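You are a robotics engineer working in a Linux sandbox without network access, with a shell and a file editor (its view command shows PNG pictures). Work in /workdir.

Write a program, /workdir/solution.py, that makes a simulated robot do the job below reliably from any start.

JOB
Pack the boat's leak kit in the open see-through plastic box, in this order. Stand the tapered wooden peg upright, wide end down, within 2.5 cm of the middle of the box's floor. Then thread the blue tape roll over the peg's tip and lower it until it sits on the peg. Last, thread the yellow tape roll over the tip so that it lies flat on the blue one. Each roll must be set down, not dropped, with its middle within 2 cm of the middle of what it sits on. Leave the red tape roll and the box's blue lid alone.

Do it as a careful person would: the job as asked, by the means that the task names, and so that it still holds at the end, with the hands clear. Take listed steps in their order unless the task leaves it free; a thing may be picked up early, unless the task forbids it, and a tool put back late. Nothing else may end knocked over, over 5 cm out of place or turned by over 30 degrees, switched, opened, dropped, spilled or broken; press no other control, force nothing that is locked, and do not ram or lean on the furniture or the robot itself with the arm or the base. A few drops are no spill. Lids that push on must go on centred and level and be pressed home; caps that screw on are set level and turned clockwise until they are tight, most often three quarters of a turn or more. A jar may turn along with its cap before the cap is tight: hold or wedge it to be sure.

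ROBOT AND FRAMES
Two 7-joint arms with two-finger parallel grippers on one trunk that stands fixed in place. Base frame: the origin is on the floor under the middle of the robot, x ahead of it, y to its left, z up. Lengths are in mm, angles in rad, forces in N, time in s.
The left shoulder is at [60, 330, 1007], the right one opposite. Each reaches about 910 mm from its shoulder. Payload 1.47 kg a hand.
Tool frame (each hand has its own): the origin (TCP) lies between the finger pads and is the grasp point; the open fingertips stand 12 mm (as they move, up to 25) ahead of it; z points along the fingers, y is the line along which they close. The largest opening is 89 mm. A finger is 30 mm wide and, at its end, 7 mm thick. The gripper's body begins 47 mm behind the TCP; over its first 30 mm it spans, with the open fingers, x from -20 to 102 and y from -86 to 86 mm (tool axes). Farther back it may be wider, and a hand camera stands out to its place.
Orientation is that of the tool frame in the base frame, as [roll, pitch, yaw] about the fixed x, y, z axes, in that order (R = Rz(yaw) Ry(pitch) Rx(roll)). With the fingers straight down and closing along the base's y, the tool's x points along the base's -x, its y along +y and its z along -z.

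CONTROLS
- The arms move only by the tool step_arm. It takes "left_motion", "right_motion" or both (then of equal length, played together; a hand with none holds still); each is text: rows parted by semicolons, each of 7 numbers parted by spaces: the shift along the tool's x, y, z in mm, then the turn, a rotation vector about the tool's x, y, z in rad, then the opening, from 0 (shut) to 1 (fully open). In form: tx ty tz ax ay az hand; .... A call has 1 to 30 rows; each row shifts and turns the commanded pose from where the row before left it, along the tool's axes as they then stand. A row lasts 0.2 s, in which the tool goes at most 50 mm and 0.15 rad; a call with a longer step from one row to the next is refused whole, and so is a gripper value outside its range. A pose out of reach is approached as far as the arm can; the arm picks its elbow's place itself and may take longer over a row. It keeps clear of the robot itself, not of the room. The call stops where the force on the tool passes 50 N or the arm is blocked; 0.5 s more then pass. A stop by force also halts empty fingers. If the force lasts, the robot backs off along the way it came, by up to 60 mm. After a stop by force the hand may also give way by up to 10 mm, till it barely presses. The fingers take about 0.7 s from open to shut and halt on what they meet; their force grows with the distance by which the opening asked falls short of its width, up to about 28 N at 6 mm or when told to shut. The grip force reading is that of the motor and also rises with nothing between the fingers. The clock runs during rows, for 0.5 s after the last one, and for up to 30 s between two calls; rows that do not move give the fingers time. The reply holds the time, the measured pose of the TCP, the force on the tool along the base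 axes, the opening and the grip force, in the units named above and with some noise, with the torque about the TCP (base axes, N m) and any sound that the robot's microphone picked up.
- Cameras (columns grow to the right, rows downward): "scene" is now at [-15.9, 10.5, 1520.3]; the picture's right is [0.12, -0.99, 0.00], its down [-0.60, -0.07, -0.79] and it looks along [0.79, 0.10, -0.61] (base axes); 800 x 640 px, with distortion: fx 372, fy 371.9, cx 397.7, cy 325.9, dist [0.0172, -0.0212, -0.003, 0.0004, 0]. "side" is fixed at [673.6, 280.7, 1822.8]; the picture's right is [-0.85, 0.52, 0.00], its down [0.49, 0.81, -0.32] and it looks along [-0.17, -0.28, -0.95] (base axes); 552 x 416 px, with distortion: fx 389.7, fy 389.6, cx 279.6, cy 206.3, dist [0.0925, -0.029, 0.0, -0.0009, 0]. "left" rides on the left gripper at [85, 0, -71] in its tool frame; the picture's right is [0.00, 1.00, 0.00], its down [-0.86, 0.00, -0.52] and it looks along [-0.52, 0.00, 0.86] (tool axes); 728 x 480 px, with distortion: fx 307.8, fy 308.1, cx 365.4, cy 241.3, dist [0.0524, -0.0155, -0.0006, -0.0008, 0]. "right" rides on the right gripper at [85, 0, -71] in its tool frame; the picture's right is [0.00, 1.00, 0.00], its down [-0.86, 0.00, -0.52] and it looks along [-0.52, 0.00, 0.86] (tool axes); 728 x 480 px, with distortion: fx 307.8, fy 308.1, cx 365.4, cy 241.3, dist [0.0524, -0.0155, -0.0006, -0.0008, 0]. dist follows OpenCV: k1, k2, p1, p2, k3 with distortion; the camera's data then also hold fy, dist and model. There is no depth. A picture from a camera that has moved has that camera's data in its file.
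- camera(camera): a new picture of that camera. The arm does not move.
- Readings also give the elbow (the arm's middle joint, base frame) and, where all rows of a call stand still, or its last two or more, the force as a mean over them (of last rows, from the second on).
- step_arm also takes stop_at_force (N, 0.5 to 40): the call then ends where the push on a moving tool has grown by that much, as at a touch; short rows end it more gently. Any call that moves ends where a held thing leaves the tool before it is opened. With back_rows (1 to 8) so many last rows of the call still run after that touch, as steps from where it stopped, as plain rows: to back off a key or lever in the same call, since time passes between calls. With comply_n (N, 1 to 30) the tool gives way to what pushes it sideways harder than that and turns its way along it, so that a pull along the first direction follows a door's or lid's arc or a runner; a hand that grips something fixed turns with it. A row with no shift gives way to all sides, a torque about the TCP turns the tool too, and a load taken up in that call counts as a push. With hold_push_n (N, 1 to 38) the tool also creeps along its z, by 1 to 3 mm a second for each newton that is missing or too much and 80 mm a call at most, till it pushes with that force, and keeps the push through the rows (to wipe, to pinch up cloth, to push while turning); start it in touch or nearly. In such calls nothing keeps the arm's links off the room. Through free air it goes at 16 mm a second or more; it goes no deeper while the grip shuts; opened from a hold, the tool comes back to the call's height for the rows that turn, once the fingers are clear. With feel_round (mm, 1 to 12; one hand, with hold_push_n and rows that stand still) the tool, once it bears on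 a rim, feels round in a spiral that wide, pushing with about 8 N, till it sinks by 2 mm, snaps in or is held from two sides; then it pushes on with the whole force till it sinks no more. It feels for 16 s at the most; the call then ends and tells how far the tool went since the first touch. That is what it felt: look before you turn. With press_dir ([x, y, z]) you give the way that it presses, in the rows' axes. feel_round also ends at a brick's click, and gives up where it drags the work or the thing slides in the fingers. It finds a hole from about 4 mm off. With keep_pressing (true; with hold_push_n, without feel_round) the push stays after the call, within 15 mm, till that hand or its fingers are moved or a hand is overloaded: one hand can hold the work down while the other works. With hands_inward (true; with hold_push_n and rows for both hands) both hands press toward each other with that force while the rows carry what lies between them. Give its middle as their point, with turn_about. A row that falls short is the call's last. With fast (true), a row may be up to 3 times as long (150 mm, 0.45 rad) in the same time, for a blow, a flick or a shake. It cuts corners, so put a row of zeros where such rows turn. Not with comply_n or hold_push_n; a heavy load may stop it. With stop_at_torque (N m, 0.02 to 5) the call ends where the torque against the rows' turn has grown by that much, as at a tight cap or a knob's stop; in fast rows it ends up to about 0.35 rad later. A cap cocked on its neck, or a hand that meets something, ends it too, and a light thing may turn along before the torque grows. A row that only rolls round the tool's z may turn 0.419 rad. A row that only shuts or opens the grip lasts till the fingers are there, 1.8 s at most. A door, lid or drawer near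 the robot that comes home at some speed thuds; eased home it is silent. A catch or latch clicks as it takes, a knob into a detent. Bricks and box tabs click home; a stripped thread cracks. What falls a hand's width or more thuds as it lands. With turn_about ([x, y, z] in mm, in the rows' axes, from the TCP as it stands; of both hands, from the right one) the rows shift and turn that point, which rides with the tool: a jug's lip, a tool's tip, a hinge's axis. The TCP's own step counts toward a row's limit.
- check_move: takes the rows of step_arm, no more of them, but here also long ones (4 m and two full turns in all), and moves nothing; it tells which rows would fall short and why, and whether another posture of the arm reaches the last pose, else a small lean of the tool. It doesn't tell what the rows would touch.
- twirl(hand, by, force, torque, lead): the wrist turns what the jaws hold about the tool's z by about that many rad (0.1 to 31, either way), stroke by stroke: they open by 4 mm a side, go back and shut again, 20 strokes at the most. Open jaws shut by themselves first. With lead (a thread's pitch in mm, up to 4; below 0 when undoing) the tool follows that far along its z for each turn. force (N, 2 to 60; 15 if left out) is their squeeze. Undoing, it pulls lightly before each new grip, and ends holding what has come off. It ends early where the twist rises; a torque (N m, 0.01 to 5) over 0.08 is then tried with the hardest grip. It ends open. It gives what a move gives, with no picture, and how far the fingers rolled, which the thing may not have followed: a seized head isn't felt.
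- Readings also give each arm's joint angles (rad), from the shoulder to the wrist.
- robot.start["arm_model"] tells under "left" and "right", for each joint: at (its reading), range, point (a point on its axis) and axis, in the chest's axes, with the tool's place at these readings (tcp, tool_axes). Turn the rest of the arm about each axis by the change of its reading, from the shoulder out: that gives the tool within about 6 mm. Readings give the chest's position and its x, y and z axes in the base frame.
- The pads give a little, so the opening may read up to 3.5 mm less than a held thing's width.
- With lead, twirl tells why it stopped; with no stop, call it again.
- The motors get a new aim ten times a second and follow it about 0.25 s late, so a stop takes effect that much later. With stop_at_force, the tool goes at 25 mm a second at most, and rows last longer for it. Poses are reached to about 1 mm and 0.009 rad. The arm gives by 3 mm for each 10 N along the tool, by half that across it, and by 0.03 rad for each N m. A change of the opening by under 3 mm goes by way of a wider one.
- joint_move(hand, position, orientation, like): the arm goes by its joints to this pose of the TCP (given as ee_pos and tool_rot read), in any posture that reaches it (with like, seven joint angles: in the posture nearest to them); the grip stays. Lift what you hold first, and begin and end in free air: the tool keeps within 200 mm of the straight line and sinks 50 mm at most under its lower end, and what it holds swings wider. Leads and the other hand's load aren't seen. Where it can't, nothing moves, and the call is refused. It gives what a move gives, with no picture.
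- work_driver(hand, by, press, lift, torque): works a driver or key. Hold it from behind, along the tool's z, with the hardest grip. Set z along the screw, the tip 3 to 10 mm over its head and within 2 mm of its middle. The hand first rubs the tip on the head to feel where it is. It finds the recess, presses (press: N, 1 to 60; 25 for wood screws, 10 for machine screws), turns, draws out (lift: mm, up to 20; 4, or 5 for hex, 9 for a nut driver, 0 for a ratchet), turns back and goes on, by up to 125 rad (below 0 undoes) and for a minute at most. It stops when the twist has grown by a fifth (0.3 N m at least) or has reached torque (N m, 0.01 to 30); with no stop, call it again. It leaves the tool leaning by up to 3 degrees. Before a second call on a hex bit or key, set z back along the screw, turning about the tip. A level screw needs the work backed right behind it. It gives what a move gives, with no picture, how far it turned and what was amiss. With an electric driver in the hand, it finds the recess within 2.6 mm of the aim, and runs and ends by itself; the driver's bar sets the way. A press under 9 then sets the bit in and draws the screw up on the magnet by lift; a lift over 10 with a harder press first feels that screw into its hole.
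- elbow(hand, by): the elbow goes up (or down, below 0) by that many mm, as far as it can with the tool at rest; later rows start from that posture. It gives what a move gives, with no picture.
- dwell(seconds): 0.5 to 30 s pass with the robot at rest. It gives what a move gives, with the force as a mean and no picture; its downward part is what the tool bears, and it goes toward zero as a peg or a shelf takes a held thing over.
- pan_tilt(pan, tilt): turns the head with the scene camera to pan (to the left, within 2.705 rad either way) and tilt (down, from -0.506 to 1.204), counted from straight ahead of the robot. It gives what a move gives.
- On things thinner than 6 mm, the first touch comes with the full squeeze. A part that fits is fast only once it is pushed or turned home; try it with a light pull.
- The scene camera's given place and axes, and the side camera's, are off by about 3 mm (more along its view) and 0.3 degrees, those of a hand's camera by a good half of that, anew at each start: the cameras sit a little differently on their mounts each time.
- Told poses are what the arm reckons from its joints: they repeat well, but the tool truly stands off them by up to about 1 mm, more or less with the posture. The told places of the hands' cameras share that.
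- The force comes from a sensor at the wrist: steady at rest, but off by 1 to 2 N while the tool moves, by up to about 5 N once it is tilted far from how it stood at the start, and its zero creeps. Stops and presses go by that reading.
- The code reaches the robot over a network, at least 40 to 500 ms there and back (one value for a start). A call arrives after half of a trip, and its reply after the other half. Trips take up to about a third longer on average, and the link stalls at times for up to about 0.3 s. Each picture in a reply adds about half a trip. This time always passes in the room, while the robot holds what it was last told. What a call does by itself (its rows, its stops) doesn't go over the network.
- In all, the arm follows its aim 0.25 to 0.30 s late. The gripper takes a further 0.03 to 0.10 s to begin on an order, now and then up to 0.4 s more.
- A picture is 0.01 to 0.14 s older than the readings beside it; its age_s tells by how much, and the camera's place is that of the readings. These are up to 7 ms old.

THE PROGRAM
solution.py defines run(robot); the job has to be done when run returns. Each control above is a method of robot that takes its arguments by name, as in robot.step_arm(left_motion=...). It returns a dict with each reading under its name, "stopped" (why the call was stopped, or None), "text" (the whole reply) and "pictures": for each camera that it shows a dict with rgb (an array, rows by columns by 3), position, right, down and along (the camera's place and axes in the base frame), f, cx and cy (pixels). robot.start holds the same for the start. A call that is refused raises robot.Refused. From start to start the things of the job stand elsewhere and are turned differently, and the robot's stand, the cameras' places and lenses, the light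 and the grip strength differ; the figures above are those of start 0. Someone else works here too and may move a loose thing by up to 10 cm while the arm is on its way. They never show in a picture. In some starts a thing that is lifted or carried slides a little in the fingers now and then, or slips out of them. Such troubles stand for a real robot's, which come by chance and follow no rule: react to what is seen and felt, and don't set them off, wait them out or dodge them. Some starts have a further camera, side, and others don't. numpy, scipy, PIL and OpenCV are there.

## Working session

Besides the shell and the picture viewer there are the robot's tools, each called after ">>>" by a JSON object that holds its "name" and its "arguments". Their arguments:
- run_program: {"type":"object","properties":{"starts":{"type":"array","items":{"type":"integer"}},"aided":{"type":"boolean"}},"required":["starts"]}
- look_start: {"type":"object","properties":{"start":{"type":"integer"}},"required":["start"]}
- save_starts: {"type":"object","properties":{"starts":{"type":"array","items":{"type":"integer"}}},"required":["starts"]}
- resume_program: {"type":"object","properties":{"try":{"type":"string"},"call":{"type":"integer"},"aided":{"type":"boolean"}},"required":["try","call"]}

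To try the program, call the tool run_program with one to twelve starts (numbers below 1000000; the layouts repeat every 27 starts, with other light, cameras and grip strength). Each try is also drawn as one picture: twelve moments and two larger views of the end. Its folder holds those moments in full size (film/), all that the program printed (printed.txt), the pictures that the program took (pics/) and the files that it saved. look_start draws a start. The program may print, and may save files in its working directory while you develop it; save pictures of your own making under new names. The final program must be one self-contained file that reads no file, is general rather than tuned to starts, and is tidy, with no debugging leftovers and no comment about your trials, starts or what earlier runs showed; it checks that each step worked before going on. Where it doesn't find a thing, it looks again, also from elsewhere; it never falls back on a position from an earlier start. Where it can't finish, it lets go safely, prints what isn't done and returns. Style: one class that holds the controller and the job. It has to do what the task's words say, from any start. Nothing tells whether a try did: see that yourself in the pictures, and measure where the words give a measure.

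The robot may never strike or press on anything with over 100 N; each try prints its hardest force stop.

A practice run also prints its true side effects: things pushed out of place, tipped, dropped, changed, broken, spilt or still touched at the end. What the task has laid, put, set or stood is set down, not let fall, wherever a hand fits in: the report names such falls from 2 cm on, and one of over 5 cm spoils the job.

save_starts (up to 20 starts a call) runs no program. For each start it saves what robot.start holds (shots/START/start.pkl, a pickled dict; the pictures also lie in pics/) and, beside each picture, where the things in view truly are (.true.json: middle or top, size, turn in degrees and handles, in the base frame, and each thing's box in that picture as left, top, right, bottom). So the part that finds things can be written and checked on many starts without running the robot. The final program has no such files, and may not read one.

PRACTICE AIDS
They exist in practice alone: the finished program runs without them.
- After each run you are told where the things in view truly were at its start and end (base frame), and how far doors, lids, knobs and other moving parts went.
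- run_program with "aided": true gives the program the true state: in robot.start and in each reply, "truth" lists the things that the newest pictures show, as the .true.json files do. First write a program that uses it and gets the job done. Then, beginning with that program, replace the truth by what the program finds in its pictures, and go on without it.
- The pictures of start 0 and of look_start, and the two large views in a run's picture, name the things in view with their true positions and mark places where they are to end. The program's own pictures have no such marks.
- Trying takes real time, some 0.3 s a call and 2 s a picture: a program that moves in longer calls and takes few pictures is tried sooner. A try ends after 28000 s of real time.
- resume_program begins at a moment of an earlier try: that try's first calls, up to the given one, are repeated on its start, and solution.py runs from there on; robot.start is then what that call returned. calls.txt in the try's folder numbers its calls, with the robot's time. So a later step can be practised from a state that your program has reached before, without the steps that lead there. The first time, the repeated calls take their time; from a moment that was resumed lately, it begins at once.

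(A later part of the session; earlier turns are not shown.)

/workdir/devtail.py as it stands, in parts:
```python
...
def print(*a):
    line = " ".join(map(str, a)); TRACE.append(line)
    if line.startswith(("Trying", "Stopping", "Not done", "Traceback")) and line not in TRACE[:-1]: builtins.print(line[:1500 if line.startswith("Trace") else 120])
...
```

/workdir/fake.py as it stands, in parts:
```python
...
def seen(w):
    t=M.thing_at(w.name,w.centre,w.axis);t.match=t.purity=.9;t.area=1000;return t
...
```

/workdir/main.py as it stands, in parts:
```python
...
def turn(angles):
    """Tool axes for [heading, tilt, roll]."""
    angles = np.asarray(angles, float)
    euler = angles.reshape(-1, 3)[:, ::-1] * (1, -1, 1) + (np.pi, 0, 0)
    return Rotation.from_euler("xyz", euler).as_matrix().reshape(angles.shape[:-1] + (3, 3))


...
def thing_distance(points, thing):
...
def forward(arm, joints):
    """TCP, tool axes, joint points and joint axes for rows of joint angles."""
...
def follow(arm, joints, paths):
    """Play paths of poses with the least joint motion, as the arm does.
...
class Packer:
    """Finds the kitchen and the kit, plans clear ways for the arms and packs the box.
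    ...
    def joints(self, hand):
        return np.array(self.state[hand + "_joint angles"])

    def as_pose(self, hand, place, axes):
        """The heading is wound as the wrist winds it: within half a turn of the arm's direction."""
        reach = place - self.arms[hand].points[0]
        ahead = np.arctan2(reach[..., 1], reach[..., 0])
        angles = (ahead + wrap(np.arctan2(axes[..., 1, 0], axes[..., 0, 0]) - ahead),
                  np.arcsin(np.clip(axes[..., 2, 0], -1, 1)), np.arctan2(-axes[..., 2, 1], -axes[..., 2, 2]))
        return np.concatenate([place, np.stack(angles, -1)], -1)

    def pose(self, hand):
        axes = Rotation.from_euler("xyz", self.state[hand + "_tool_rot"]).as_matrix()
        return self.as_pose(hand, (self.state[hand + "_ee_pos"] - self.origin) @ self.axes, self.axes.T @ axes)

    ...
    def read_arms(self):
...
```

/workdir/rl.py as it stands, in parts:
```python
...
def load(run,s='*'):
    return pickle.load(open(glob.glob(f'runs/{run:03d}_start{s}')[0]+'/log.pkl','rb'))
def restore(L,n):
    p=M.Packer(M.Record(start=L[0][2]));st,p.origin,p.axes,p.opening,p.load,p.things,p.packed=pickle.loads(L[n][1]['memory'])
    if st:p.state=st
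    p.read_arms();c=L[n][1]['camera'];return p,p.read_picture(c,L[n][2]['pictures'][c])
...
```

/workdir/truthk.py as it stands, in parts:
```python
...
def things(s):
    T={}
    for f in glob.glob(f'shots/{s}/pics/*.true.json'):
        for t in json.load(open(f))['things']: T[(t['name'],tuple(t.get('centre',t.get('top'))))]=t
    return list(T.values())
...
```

View /workdir/viz/a.png

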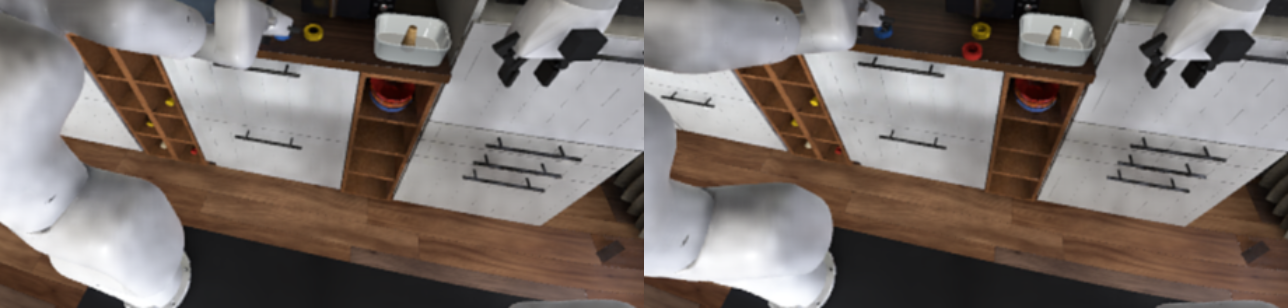

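>>> {"name": "run_program", "arguments": {"starts": [5414], "aided": true}}

```text
start 5414: the program ran to its end; ended at 199 s after 97 calls; force stops 0; side effects: tape roll was pushed out of place; picture: runs/021_start5414/film.png
truly, at the start (base frame, mm): softwood bung middle [688.0, 15.0, 947.0], turned 128.0 degrees; blue box top [645.0, -140.0, 914.0], turned -90.0 degrees; insulating tape roll middle [722.0, 374.0, 919.0], turned -17.0 degrees; insulating tape roll middle [654.0, 124.0, 919.0], turned -1.0 degrees; insulating tape roll middle [630.0, 350.0, 919.0], turned -90.0 degrees; upper basket key middle [736.0, -65.0, 1180.0], slid to -0.0 (shut 0.0, open 3.0); food box middle [645.0, -140.0, 944.0], turned -90.0 degrees; lower basket key middle [736.0, -65.0, 1070.0], slid to -0.0 (shut 0.0, open 3.0); air fryer heat dial middle [724.0, -65.0, 985.0], turned to 140.0 degrees (shut 0.0, open 210.0)
truly, at the end (base frame, mm): softwood bung middle [645.0, -140.0, 951.0], turned 88.0 degrees; blue box top [645.0, -140.0, 914.0], turned -90.0 degrees; insulating tape roll middle [645.0, -140.0, 961.0], turned -138.0 degrees; insulating tape roll middle [648.0, -140.0, 979.0], turned -40.0 degrees; food box middle [645.0, -140.0, 944.0], turned -90.0 degrees; microwave door middle [658.0, -494.0, 1222.0], turned to 0.0 degrees (shut 0.0, open 100.0); insulating tape roll middle [604.0, 111.0, 919.0], turned -160.0 degrees; upper basket key middle [736.0, -65.0, 1180.0], slid to -0.0 (shut 0.0, open 3.0); lower basket key middle [736.0, -65.0, 1070.0], slid to -0.0 (shut 0.0, open 3.0); air fryer heat dial middle [724.0, -65.0, 985.0], turned to 140.0 degrees (shut 0.0, open 210.0); lid middle [700.0, 530.0, 915.0], turned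 -90.0 degrees; mug cupboard door middle [594.0, -550.0, 874.0], turned to 0.0 degrees (shut 0.0, open 100.0)
truly, parts that move: upper basket key slides from 0 (shut) to 3 (open) mm: -0 at the start, -0 to -0 on the way, -0 at the end; lower basket key slides from 0 (shut) to 3 (open) mm: -0 at the start, -0 to -0 on the way, -0 at the end; air fryer heat dial turns from 0 (shut) to 210 (open) degrees: 140 at the start, 140 to 140 on the way, 140 at the end; microwave door turns from 0 (shut) to 100 (open) degrees: 0 at the start, 0 to 0 on the way, 0 at the end; mug cupboard door turns from 0 (shut) to 100 (open) degrees: 0 at the start, 0 to 0 on the way, 0 at the end; upper air fryer drawer slides from 0 (shut) to 220 (open) mm: 0 at the start, 0 to 0 on the way, 0 at the end; lower air fryer drawer slides from 0 (shut) to 220 (open) mm: 0 at the start, 0 to 0 on the way, 0 at the end; dry goods drawer slides from 0 (shut) to 450 (open) mm: 0 at the start, 0 to 0 on the way, 0 at the end
Trying again: the left arm did not get there (None)
```

```bash
cd /workdir && cp main.py solution.py; grep "detect(<>, red" runs/021_start5414/trace.txt | head -5 | cut -c1-90; awk '/^plan\(blue/{f=1} f' runs/021_start5414/trace.txt | grep -v "^detect" | head -30 | sed -E 's/ +\[[0-9.]+s\]//; s/ m0.00 p0.00//g' | cut -c1-170
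```

```text
detect(<>, red) -> <red [ 56.7 594.2   9. ] [0. 0. 1.] m0.72 p1.00>  [0.1s]
detect(<>, red) -> None  [0.0s]
detect(<>, red) -> None  [0.0s]
detect(<>, red) -> <red [ 64.3 596.6   9. ] [0. 0. 1.] m0.71 p0.92>  [0.0s]
detect(<>, red) -> <red [ 38.3 357.7   9. ] [0. 0. 1.] m0.73 p1.00>  [0.1s]
plan(blue) -> <plan left [144.03 614.35  28.76   0.7    0.79  -0.  ] <blue [ 60. 480.   9.] [0. 0. 1.]>>
route(right, [-189.23  -24.54  227.2     0.17    0.      0.  ]) -> [array([-189.23,  -24.54,  227.2 ,    0.17,    0.  ,    0.  ])]
  #27 t63 r 9r [-191.   -23.6  226.2] [10.  0.  0.] F[-0.2, 0.0, -0.1] op52.3 g0.1   
route(left, [106.11 582.53  78.26   0.7    0.79  -0.  ]) -> [array([106.11, 582.53,  78.26,   0.7 ,   0.79,  -0.  ])]
  #28 t67 l 15r [106.5 582.6  78.4] [40. 45. -0.] F[-0.3, 0.0, -0.5] op69.8 g0.1   
  #29 camera left
  #30 t69 l 6r [127.6 596.6  63.1] [39. 45.  0.] F[-0.3, 0.0, -0.5] op69.8 g0.1 6.0  
  #31 t73 l 13r [153.3 618.4  29.4] [41. 45. -0.] F[-0.1, -0.3, -0.5] op69.8 g0.0 6.0  
  #32 camera left
  #33 t74 l 3r [153.2 617.8  29. ] [41. 45. -0.] F[-0.4, 0.1, -0.6] op52.6 g28.3   
hold(left, <blue [157.2 620.8   9. ] [0. 0. 1.] m0.96 p0.98>) -> None <blue [157.2 620.8   9. ] [-0. -0.  1.]><blue [-10.5   0.2  17.7] [ 0.7   0.   -0.71]>
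  #34 t75 l 3r [153.  618.3  49.8] [41. 45. -0.] F[-0.2, 0.2, -0.8] op52.6 g27.8   
placing(left, <blue [ 60. 480.   9.] [0. 0. 1.]>) -> [ 55.17 481.13  29.    -0.17   0.78  -0.01]
route(left, [ 55.17 481.13  57.    -0.17   0.78  -0.01]) -> [[128.54 584.01  70.     0.49   0.78  -0.01] [104.08 549.71  70.     0.27   0.78  -0.01] [ 79.62 515.42  70.  
  #35 t79 l 12r [ 55.  484.4  57.1] [-10.  45.   0.] F[0.0, 2.3, -0.2] op52.6 g28.2   
  #36 camera left
hold(left, <blue [ 59.9 481.3  37.1] [-0.01 -0.01  1.  ] m0.90 p0.96>) -> None <blue [ 59.9 481.3  37.1] [-0.01 -0.01  1.  ]><blue [-10.3   2.4  17.9] [ 0.7   0.   -0.71]
route(left, [ 55.27 483.32  48.98  -0.17   0.78  -0.01]) -> [array([ 55.27, 483.32,  48.98,  -0.17,   0.78,  -0.01])]
  #37 t80 l 2r [ 54.  472.1  45.4] [-10.  44.  -1.] F[-1.4, -7.0, -2.1] op52.6 g28.4   
  #38 t81 l 2r [ 58.1 498.1  59.1] [-8. 45. -0.] F[3.7, 5.0, -2.1] op52.6 g27.8   
Trying again: the left arm did not get there (None)
placing(left, <blue [ 60. 480.   9.] [0. 0. 1.]>) -> [ 55.27 483.32  28.98  -0.17   0.78  -0.01]
route(left, [ 55.27 483.32  56.98  -0.17   0.78  -0.01]) -> [array([ 55.27, 483.32,  56.98,  -0.17,   0.78,  -0.01])]
  #39 t83 l 2r [ 44.3 464.5  84.3] [-12.  47.   2.] F[-0.7, -22.2, 7.6] op51.5 g27.1   
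  #40 t84 l 2r [ 44.3 445.9  69.7] [-14.  46.   0.] F[-2.2, -5.7, 5.3] op50.7 g27.3  stopped in row 2 (left hand): the arm was blocked; the commanded pose  
  #42 t88 l 13r [ 40.2 440.9  37.2] [-15.  46.   1.] F[-0.4, -0.6, -2.5] op50.7 g27.6 3.5  
  #43 t92 l 30r [ 41.5 439.5  29.1] [-15.  46.   1.] F[-0.3, 0.0, 0.7] op50.3 g27.4 3.5 stopped in row 16 (left hand): the force on the tool changed by as muc 
lower(left, [ 41.1  439.1   29.43  -0.26   0.79   0.01]) -> -0.3274400969261251
  #45 t95 l 3r [ 41.4 439.5  29.2] [-15.  46.   1.] F[-0.4, -0.1, -0.3] op70.6 g0.1   
  #46 t97 l 7r [ 41.5 439.1  99.6] [-15.  46.   1.] F[-0.2, -0.3, -0.5] op70.6 g0.0   
```

```bash
cd /workdir && cat > t_link.py <<'E'
from data import *
L=load(21,5414);p,v=restore(L,36);arm=p.arms['left'];red=p.things['red'];print(red.centre,p.things['lid'].centre)
for n in (1,3,26,28,31,34,35,37,38):
    if 'left_joint angles' not in L[n][2]:continue
    p.state=L[n][2];q=p.joints('left');pose=p.pose('left');links=M.follow(arm,q,pose[None,None])[0][0,0]
    g=M.thing_distance(links[:,:3],red)-links[:,3];_,_,pts,hg=M.forward(arm,q[None])
    print(n,q.round(2),'elbow',pts[0,3].round(),'wrist',pts[0,4].round(),'gap',g.round())
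    if n in(28,35):
        p.state=L[n-1][2];rows=np.array([[float(x) for x in r.split()] for r in L[n][1]['left_motion'].split(';')]);po=p.pose('left');pos,R=po[:3],M.turn(po[3:]);path=[]
        for r in rows:pos=pos+R@r[:3];R=R@M.Rotation.from_rotvec(r[3:6]).as_matrix();path.append(p.as_pose('left',pos,R))
        l=M.follow(arm,p.joints('left'),np.array(path+path[-1:]*2)[None])[0][0,-1];print('   predicted elbow',l[1,:3].round(),'gap',(M.thing_distance(l[:,:3],red)-l[:,3]).round())
        print('   pts',pts[0,3:].round().tolist(),'hinges',hg[0,4:].round(2).tolist())
E
OMP_NUM_THREADS=1 python t_link.py; python - <<'E'
import cv2,numpy as np,glob
f=sorted(glob.glob('/workdir/runs/020_start5414/film/*.png'));print(cv2.imread(f[5]).shape)
a=[cv2.resize(cv2.imread(f[k])[120:280,60:360],None,fx=2.2,fy=2.2,interpolation=cv2.INTER_CUBIC) for k in(5,8)]
cv2.imwrite('/workdir/viz/a.png',np.hstack(a))
E
```

```text
[ 64.17 596.65   9.  ] [133.89 780.62   5.  ]
1 [ 0.53 -0.55 -0.36  2.02 -0.18  1.64  0.21] elbow [-588.  650.  373.] wrist [-256.  594.  473.] gap [522. 621. 459. 486. 507. 530. 565. 602. 643.]
3 [ 0.53 -0.55 -0.36  2.01 -0.18  1.64  0.21] elbow [-588.  650.  373.] wrist [-256.  594.  474.] gap [522. 621. 459. 486. 507. 530. 564. 602. 643.]
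28 [ 0.33  0.17 -0.22  2.   -0.98  0.63  1.54] elbow [-404.  557.  377.] wrist [-78. 526. 251.] gap [438. 470. 200. 211. 248. 286. 338. 392. 447.]
   predicted elbow [-404.  556.  377.] gap [438. 471. 200. 211. 248. 286. 339. 393. 447.]
   pts [[-404.0, 557.0, 377.0], [-78.0, 526.0, 251.0], [-78.0, 526.0, 251.0], [25.0, 513.0, 184.0]] hinges [[-0.83, 0.07, 0.56], [0.52, 0.48, 0.71], [-0.54, -0.46, 0.7]]
31 [ 0.25  0.38 -0.26  1.86 -0.97  0.49  1.52] elbow [-348.  552.  350.] wrist [-30. 563. 202.] gap [408. 411. 133. 142. 180. 219. 273. 328. 384.]
34 [ 0.24  0.35 -0.24  1.85 -0.93  0.52  1.47] elbow [-357.  555.  355.] wrist [-33. 561. 220.] gap [412. 420. 151. 160. 196. 234. 287. 341. 396.]
35 [ 0.02  0.02  0.13  2.42 -0.06 -0.08  0.04] elbow [-446.  570.  389.] wrist [-169.  525.  178.] gap [460. 510. 205. 214. 254. 295. 350. 405. 462.]
   predicted elbow [-446.  568.  389.] gap [460. 510. 207. 217. 256. 297. 351. 407. 463.]
   pts [[-446.0, 570.0, 389.0], [-169.0, 525.0, 178.0], [-169.0, 525.0, 178.0], [-49.0, 501.0, 163.0]] hinges [[-0.64, 0.1, 0.76], [0.2, 0.98, 0.04], [-0.7, 0.12, 0.71]]
37 [-0.03  0.04  0.23  2.42  0.09 -0.09 -0.08] elbow [-439.  568.  388.] wrist [-169.  511.  171.] gap [456. 503. 201. 213. 251. 291. 345. 399. 455.]
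38 [-0.04  0.02  0.21  2.42  0.1  -0.09 -0.09] elbow [-446.  570.  389.] wrist [-169.  523.  179.] gap [460. 510. 204. 216. 255. 296. 351. 406. 462.]
(400, 640, 3)
```

View /workdir/viz/a.png

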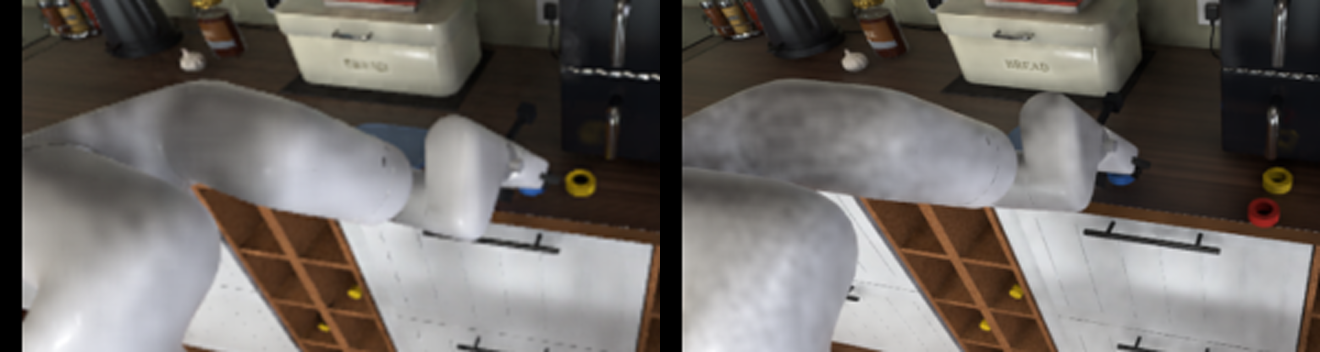

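```bash
cd /workdir && cat > t_sing.py <<'E'
from data import *
def sig(arm,q):
    tcp,ax,pts,hg=M.forward(arm,q[None]);J=np.concatenate([np.cross(hg,tcp[:,None]-pts),300*hg],-1)[0]
    return np.linalg.svd(J,compute_uv=False)[-1],J,tcp[0],ax[0]
D=[]
for d in sorted(glob.glob('runs/0*')):
    if int(d[5:8])<7 or not glob.glob(d+'/log.pkl'):continue
    L=pickle.load(open(d+'/log.pkl','rb'));p=M.Packer(M.Record(start=L[0][2]))
    if 'arm_model' not in L[0][2]:continue
    p.origin=np.zeros(3);p.read_arms();st=L[0][2]
    for n,(name,k,rep) in enumerate(L):
        if name=='step_arm':
            h=[x for x in k if x.endswith('_motion')][0].split('_')[0];arm=p.arms[h]
            rows=np.array([[float(x) for x in r.split()] for r in k[h+'_motion'].split(';')])
            pos=np.array(st[h+'_ee_pos']);R=M.Rotation.from_euler('xyz',st[h+'_tool_rot']).as_matrix();q=np.array(st[h+'_joint angles']);lo=1e9;fast=0
            for r in rows:
                pos=pos+R@r[:3];R=R@M.Rotation.from_rotvec(r[3:6]).as_matrix();q0=q
                for _ in range(2):
                    s,J,tcp,ax=sig(arm,q);lo=min(lo,s);e=np.r_[pos-tcp,300*M.Rotation.from_matrix(R@ax.T).as_rotvec()]
                    q=q+J@np.linalg.solve(J.T@J+30*np.eye(6),e)
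                fast=max(fast,abs(q-q0).max())
            qe=np.array(rep[h+'_joint angles']);se=sig(arm,qe)[0]
            err=np.nan if rep['stopped'] else np.linalg.norm(pos-rep[h+'_ee_pos'])
            D.append((d[5:],n,h[0],lo,se,err,fast,abs(q-qe).max(),qe))
        if 'left_ee_pos' in rep and name!='camera':st=rep
pickle.dump(D,open('/tmp/sing.pkl','wb'))
A=np.array([x[3:8] for x in D]);print(len(A))
for col,label in((1,'end'),(0,'path')):
  for a,b in zip((0,10,20,30,40,60,80,120),(10,20,30,40,60,80,120,999)):
    m=(A[:,col]>=a)&(A[:,col]<b)
    if m.any():print(label,a,b,m.sum(),'err med/max',np.nanmedian(A[m,2]).round(1),np.nanmax(A[m,2]).round(1),'fastest',A[m,3].max().round(2),'model miss',A[m,4].max().round(2))
for x in D:
    if x[5]>3.5:print(x[0],x[1],x[2],np.round(x[3:8],1),x[8].round(2))
E
OMP_NUM_THREADS=1 python t_sing.py | cut -c1-150 | head -45
```

```text
3363
end 0 10 9 err med/max 2.5 14.2 fastest 0.44 model miss 0.54
end 10 20 87 err med/max 0.6 34.9 fastest 0.89 model miss 0.34
end 20 30 111 err med/max 0.8 2.1 fastest 0.84 model miss 1.27
end 30 40 157 err med/max 0.7 2.9 fastest 1.1 model miss 0.3
end 40 60 566 err med/max 0.7 2.7 fastest 1.02 model miss 0.41
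end 60 80 804 err med/max 0.7 15.2 fastest 0.79 model miss 0.19
end 80 120 1202 err med/max 0.8 3.0 fastest 0.72 model miss 1.25
end 120 999 427 err med/max 1.0 4.6 fastest 0.86 model miss 0.34
path 0 10 29 err med/max 1.3 34.9 fastest 1.1 model miss 1.27
path 10 20 120 err med/max 0.8 2.6 fastest 1.02 model miss 0.41
path 20 30 173 err med/max 0.8 3.0 fastest 0.86 model miss 0.26
path 30 40 222 err med/max 0.9 3.3 fastest 0.57 model miss 0.27
path 40 60 752 err med/max 0.8 4.0 fastest 0.45 model miss 0.18
path 60 80 823 err med/max 0.8 15.2 fastest 0.36 model miss 0.16
path 80 120 1096 err med/max 0.7 4.6 fastest 0.29 model miss 0.34
path 120 999 148 err med/max 0.7 2.4 fastest 0.17 model miss 0.09
009_start9 84 l [ 76.6 132.2   3.7   0.2   0. ] [ 0.73 -0.61 -0.47  2.02 -0.26  1.68  0.32]
014_start2413 70 l [ 44.9 136.7   4.    0.2   0. ] [ 0.54 -0.55 -0.25  2.05 -0.13  1.62  0.15]
016_start21 21 l [79.  78.3 15.2  0.1  0.1] [ 1.45  0.43 -1.46  2.18  1.61  1.05  1.2 ]
018_start3 133 l [ 81.3 130.2   4.6   0.1   0. ] [ 0.66 -0.56 -0.44  1.99 -0.23  1.67  0.26]
021_start5414 37 l [ 7.5  9.2 11.8  0.1  0. ] [-0.03  0.04  0.23  2.42  0.09 -0.09 -0.08]
021_start5414 38 l [ 7.6  8.1 14.2  0.1  0.1] [-0.04  0.02  0.21  2.42  0.1  -0.09 -0.09]
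021_start5414 39 l [ 8.1 12.9 34.9  0.1  0.3] [ 0.   -0.05  0.16  2.43 -0.23 -0.06  0.2 ]
```

```bash
cd /workdir && python - <<'E'
import pickle,numpy as np
np.set_printoptions(suppress=True,linewidth=200)
D=pickle.load(open('/tmp/sing.pkl','rb'));seen=set()
print('by end sigma')
for x in sorted(D,key=lambda x:x[4]):
    k=(x[0],x[2],x[1]//12)
    if x[4]<19 and k not in seen:seen.add(k);print(x[0],x[1],x[2],np.round(x[3:6],1),x[8].round(2))
print('by shoulder+wrist angle');seen=set()
for x in sorted(D,key=lambda x:np.hypot(x[8][1],x[8][5])):
    k=(x[0],x[2])
    if k not in seen and len(seen)<6:seen.add(k);print(x[0],x[1],x[2],np.round(x[3:6],1),x[8].round(2))
E
```

```text
by end sigma
012_start1013 37 l [6.6 6.9 2.9] [-0.1   0.03  0.26  2.42 -0.1  -0.1   0.09]
021_start5414 40 l [7.8 7.8 nan] [-0.17 -0.01  0.42  2.43  0.04 -0.09 -0.03]
021_start5414 35 l [8.5 8.1 3.3] [ 0.02  0.02  0.13  2.42 -0.06 -0.08  0.04]
012_start1013 35 l [6.9 9.5 1.8] [-0.15  0.02  0.32  2.41 -0.02 -0.07  0.02]
012_start1023 63 l [12.4 12.3  0.9] [-0.26  0.11  0.86  2.34  1.06 -0.13 -1.07]
011_start40 64 l [13.2 13.2  0.1] [ 0.8   0.15 -0.43  2.33  0.78 -0.14 -0.58]
009_start5 61 l [13.4 13.2  0.5] [ 0.24  0.1   0.12  2.35  0.21 -0.1  -0.21]
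009_start5 59 l [13.5 13.4  1.6] [ 0.19  0.08  0.17  2.35  0.23 -0.08 -0.24]
009_start18 82 l [13.7 13.9  nan] [ 0.85  0.15 -0.48  2.35  0.7  -0.14 -0.51]
009_start18 84 l [13.9 13.9  0.1] [ 0.85  0.15 -0.48  2.35  0.7  -0.14 -0.51]
018_start15 146 l [14.5 14.4  0.9] [ 0.97  0.11 -0.67  2.4   0.32 -0.12 -0.18]
012_start1019 61 l [14.4 14.7  0.4] [ 1.3   0.11 -0.78  2.43  0.43 -0.15 -0.25]
012_start1019 58 l [15.5 15.   nan] [ 1.22  0.12 -0.7   2.43  0.41 -0.17 -0.23]
016_start0 97 l [15.5 15.4  0.2] [ 0.16  0.11  0.22  2.33  0.37 -0.09 -0.37]
008_start0 61 l [16.  15.4  1.3] [ 0.27  0.12  0.12  2.32  0.42 -0.09 -0.4 ]
017_start3255 91 l [14.9 15.6  1.5] [ 0.31  0.11  0.07  2.33  0.28 -0.08 -0.26]
016_start0 95 l [16.1 15.8  0.6] [ 0.24  0.1   0.13  2.32  0.3  -0.07 -0.29]
008_start0 59 l [16.4 16.   2.1] [ 0.3   0.1   0.07  2.32  0.39 -0.06 -0.38]
017_start3253 95 l [11.7 16.8  nan] [ 0.75  0.21 -0.25  2.22  0.96 -0.09 -0.82]
017_start3253 97 l [16.7 16.8  0. ] [ 0.75  0.21 -0.26  2.22  0.96 -0.09 -0.82]
009_start3 40 l [16.8 16.8  1.2] [ 0.35  0.11 -0.01  2.31 -0.04 -0.07  0.04]
017_start3255 96 l [17.2 17.1  0.9] [ 0.22  0.14  0.16  2.34  0.28 -0.14 -0.26]
009_start4 64 l [15.  17.2  0.8] [ 0.94  0.02 -0.76  2.36 -0.36 -0.02  0.37]
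011_start48 20 l [17.  17.4  nan] [ 1.11  0.07 -0.82  2.35 -0.42 -0.04  0.48]
019_start25 94 l [17.6 17.6  0.2] [ 0.14  0.04  0.38  2.42  0.08 -0.01 -0.1 ]
016_start0 40 l [17.7 18.1  nan] [ 0.4   0.1  -0.04  2.3   0.04 -0.05 -0.03]
009_start3 48 l [ 8.8 18.3  1.2] [ 0.37 -0.08 -0.03  2.47 -0.05 -0.04  0.05]
011_start39 60 l [15.6 18.5  1.2] [ 0.67  0.12 -0.15  2.3  -0.16 -0.06  0.17]
009_start21 21 l [16.6 18.9  nan] [ 0.37  0.05 -0.12  2.31 -0.76 -0.02  0.76]
018_start3 49 r [12.8 18.9  1.5] [ 0.56  0.98  0.7   0.56 -0.88  1.76 -1.4 ]
by shoulder+wrist angle
009_start21 19 l [22.4 22.6  0.9] [ 0.36  0.02 -0.08  2.32 -0.58  0.02  0.6 ]
009_start4 64 l [15.  17.2  0.8] [ 0.94  0.02 -0.76  2.36 -0.36 -0.02  0.37]
019_start6 130 l [26.2 25.6  0.4] [-0.52  0.02  1.    2.34  1.42  0.02 -1.45]
009_start11 86 r [21.3 22.3  nan] [ 0.55 -0.   -0.38  2.32  0.1   0.03 -0.11]
017_start3261 24 l [23.2 23.   1.2] [ 0.56  0.01 -0.15  2.32  0.56  0.03 -0.58]
011_start48 18 l [22.8 23.2  0.4] [ 1.13  0.01 -0.83  2.32 -0.44  0.04  0.47]
```

```bash
cd /workdir && ls && cmp main.py solution.py && cmp main.py main_v13.py && wc -l main.py && cat t_sing.py && cat ed.py
```

```text
caledge.py
cam.py
data.py
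dbg.py
dbg2.py
devtail.py
e1.py
e2.py
ed.py
exp_base.py
f1.txt
f2.txt
f3.txt
f4.txt
fake.py
kin.py
main.py
main_v10.py
main_v11.py
main_v12.py
main_v13.py
main_v8.py
main_v9.py
mont.py
pics
pix.pkl
plot.py
rl.py
runs
shots
solution.py
stage_lie.py
start0
stress.py
stress2.py
t_align.py
t_cal.py
t_case.py
t_cmp.py
t_dist.py
t_edge.py
t_gauge.py
t_held.py
t_last.py
t_lie.py
t_link.py
t_log.py
t_map.py
t_percep.py
t_pick.py
t_room.py
t_sing.py
t_slot.py
t_slot2.py
t_slot3.py
t_stack.py
t_stage.py
t_why.py
tab.py
tr.py
truthk.py
viz
1283 main.py
from data import *
def sig(arm,q):
    tcp,ax,pts,hg=M.forward(arm,q[None]);J=np.concatenate([np.cross(hg,tcp[:,None]-pts),300*hg],-1)[0]
    return np.linalg.svd(J,compute_uv=False)[-1],J,tcp[0],ax[0]
D=[]
for d in sorted(glob.glob('runs/0*')):
    if int(d[5:8])<7 or not glob.glob(d+'/log.pkl'):continue
    L=pickle.load(open(d+'/log.pkl','rb'));p=M.Packer(M.Record(start=L[0][2]))
    if 'arm_model' not in L[0][2]:continue
    p.origin=np.zeros(3);p.read_arms();st=L[0][2]
    for n,(name,k,rep) in enumerate(L):
        if name=='step_arm':
            h=[x for x in k if x.endswith('_motion')][0].split('_')[0];arm=p.arms[h]
            rows=np.array([[float(x) for x in r.split()] for r in k[h+'_motion'].split(';')])
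            pos=np.array(st[h+'_ee_pos']);R=M.Rotation.from_euler('xyz',st[h+'_tool_rot']).as_matrix();q=np.array(st[h+'_joint angles']);lo=1e9;fast=0
            for r in rows:
                pos=pos+R@r[:3];R=R@M.Rotation.from_rotvec(r[3:6]).as_matrix();q0=q
                for _ in range(2):
                    s,J,tcp,ax=sig(arm,q);lo=min(lo,s);e=np.r_[pos-tcp,300*M.Rotation.from_matrix(R@ax.T).as_rotvec()]
                    q=q+J@np.linalg.solve(J.T@J+30*np.eye(6),e)
                fast=max(fast,abs(q-q0).max())
            qe=np.array(rep[h+'_joint angles']);se=sig(arm,qe)[0]
            err=np.nan if rep['stopped'] else np.linalg.norm(pos-rep[h+'_ee_pos'])
            D.append((d[5:],n,h[0],lo,se,err,fast,abs(q-qe).max(),qe))
        if 'left_ee_pos' in rep and name!='camera':st=rep
pickle.dump(D,open('/tmp/sing.pkl','wb'))
A=np.array([x[3:8] for x in D]);print(len(A))
for col,label in((1,'end'),(0,'path')):
  for a,b in zip((0,10,20,30,40,60,80,120),(10,20,30,40,60,80,120,999)):
    m=(A[:,col]>=a)&(A[:,col]<b)
    if m.any():print(label,a,b,m.sum(),'err med/max',np.nanmedian(A[m,2]).round(1),np.nanmax(A[m,2]).round(1),'fastest',A[m,3].max().round(2),'model miss',A[m,4].max().round(2))
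for x in D:
    if x[5]>3.5:print(x[0],x[1],x[2],np.round(x[3:8],1),x[8].round(2))
def edit(pairs,f='main.py'):
    s=open(f).read()
    for a,b in pairs:
        if isinstance(a,tuple):
            assert s.count(a[0])==1,a; i=s.index(a[0]); j=s.index(a[1],i); s=s[:i]+b+s[j:]
        else:
            assert s.count(a)==1,(s.count(a),a); s=s.replace(a,b)
    open(f,'w').write(s)
    open('solution.py','w').write(open('main.py').read()+open('devtail.py').read())
```

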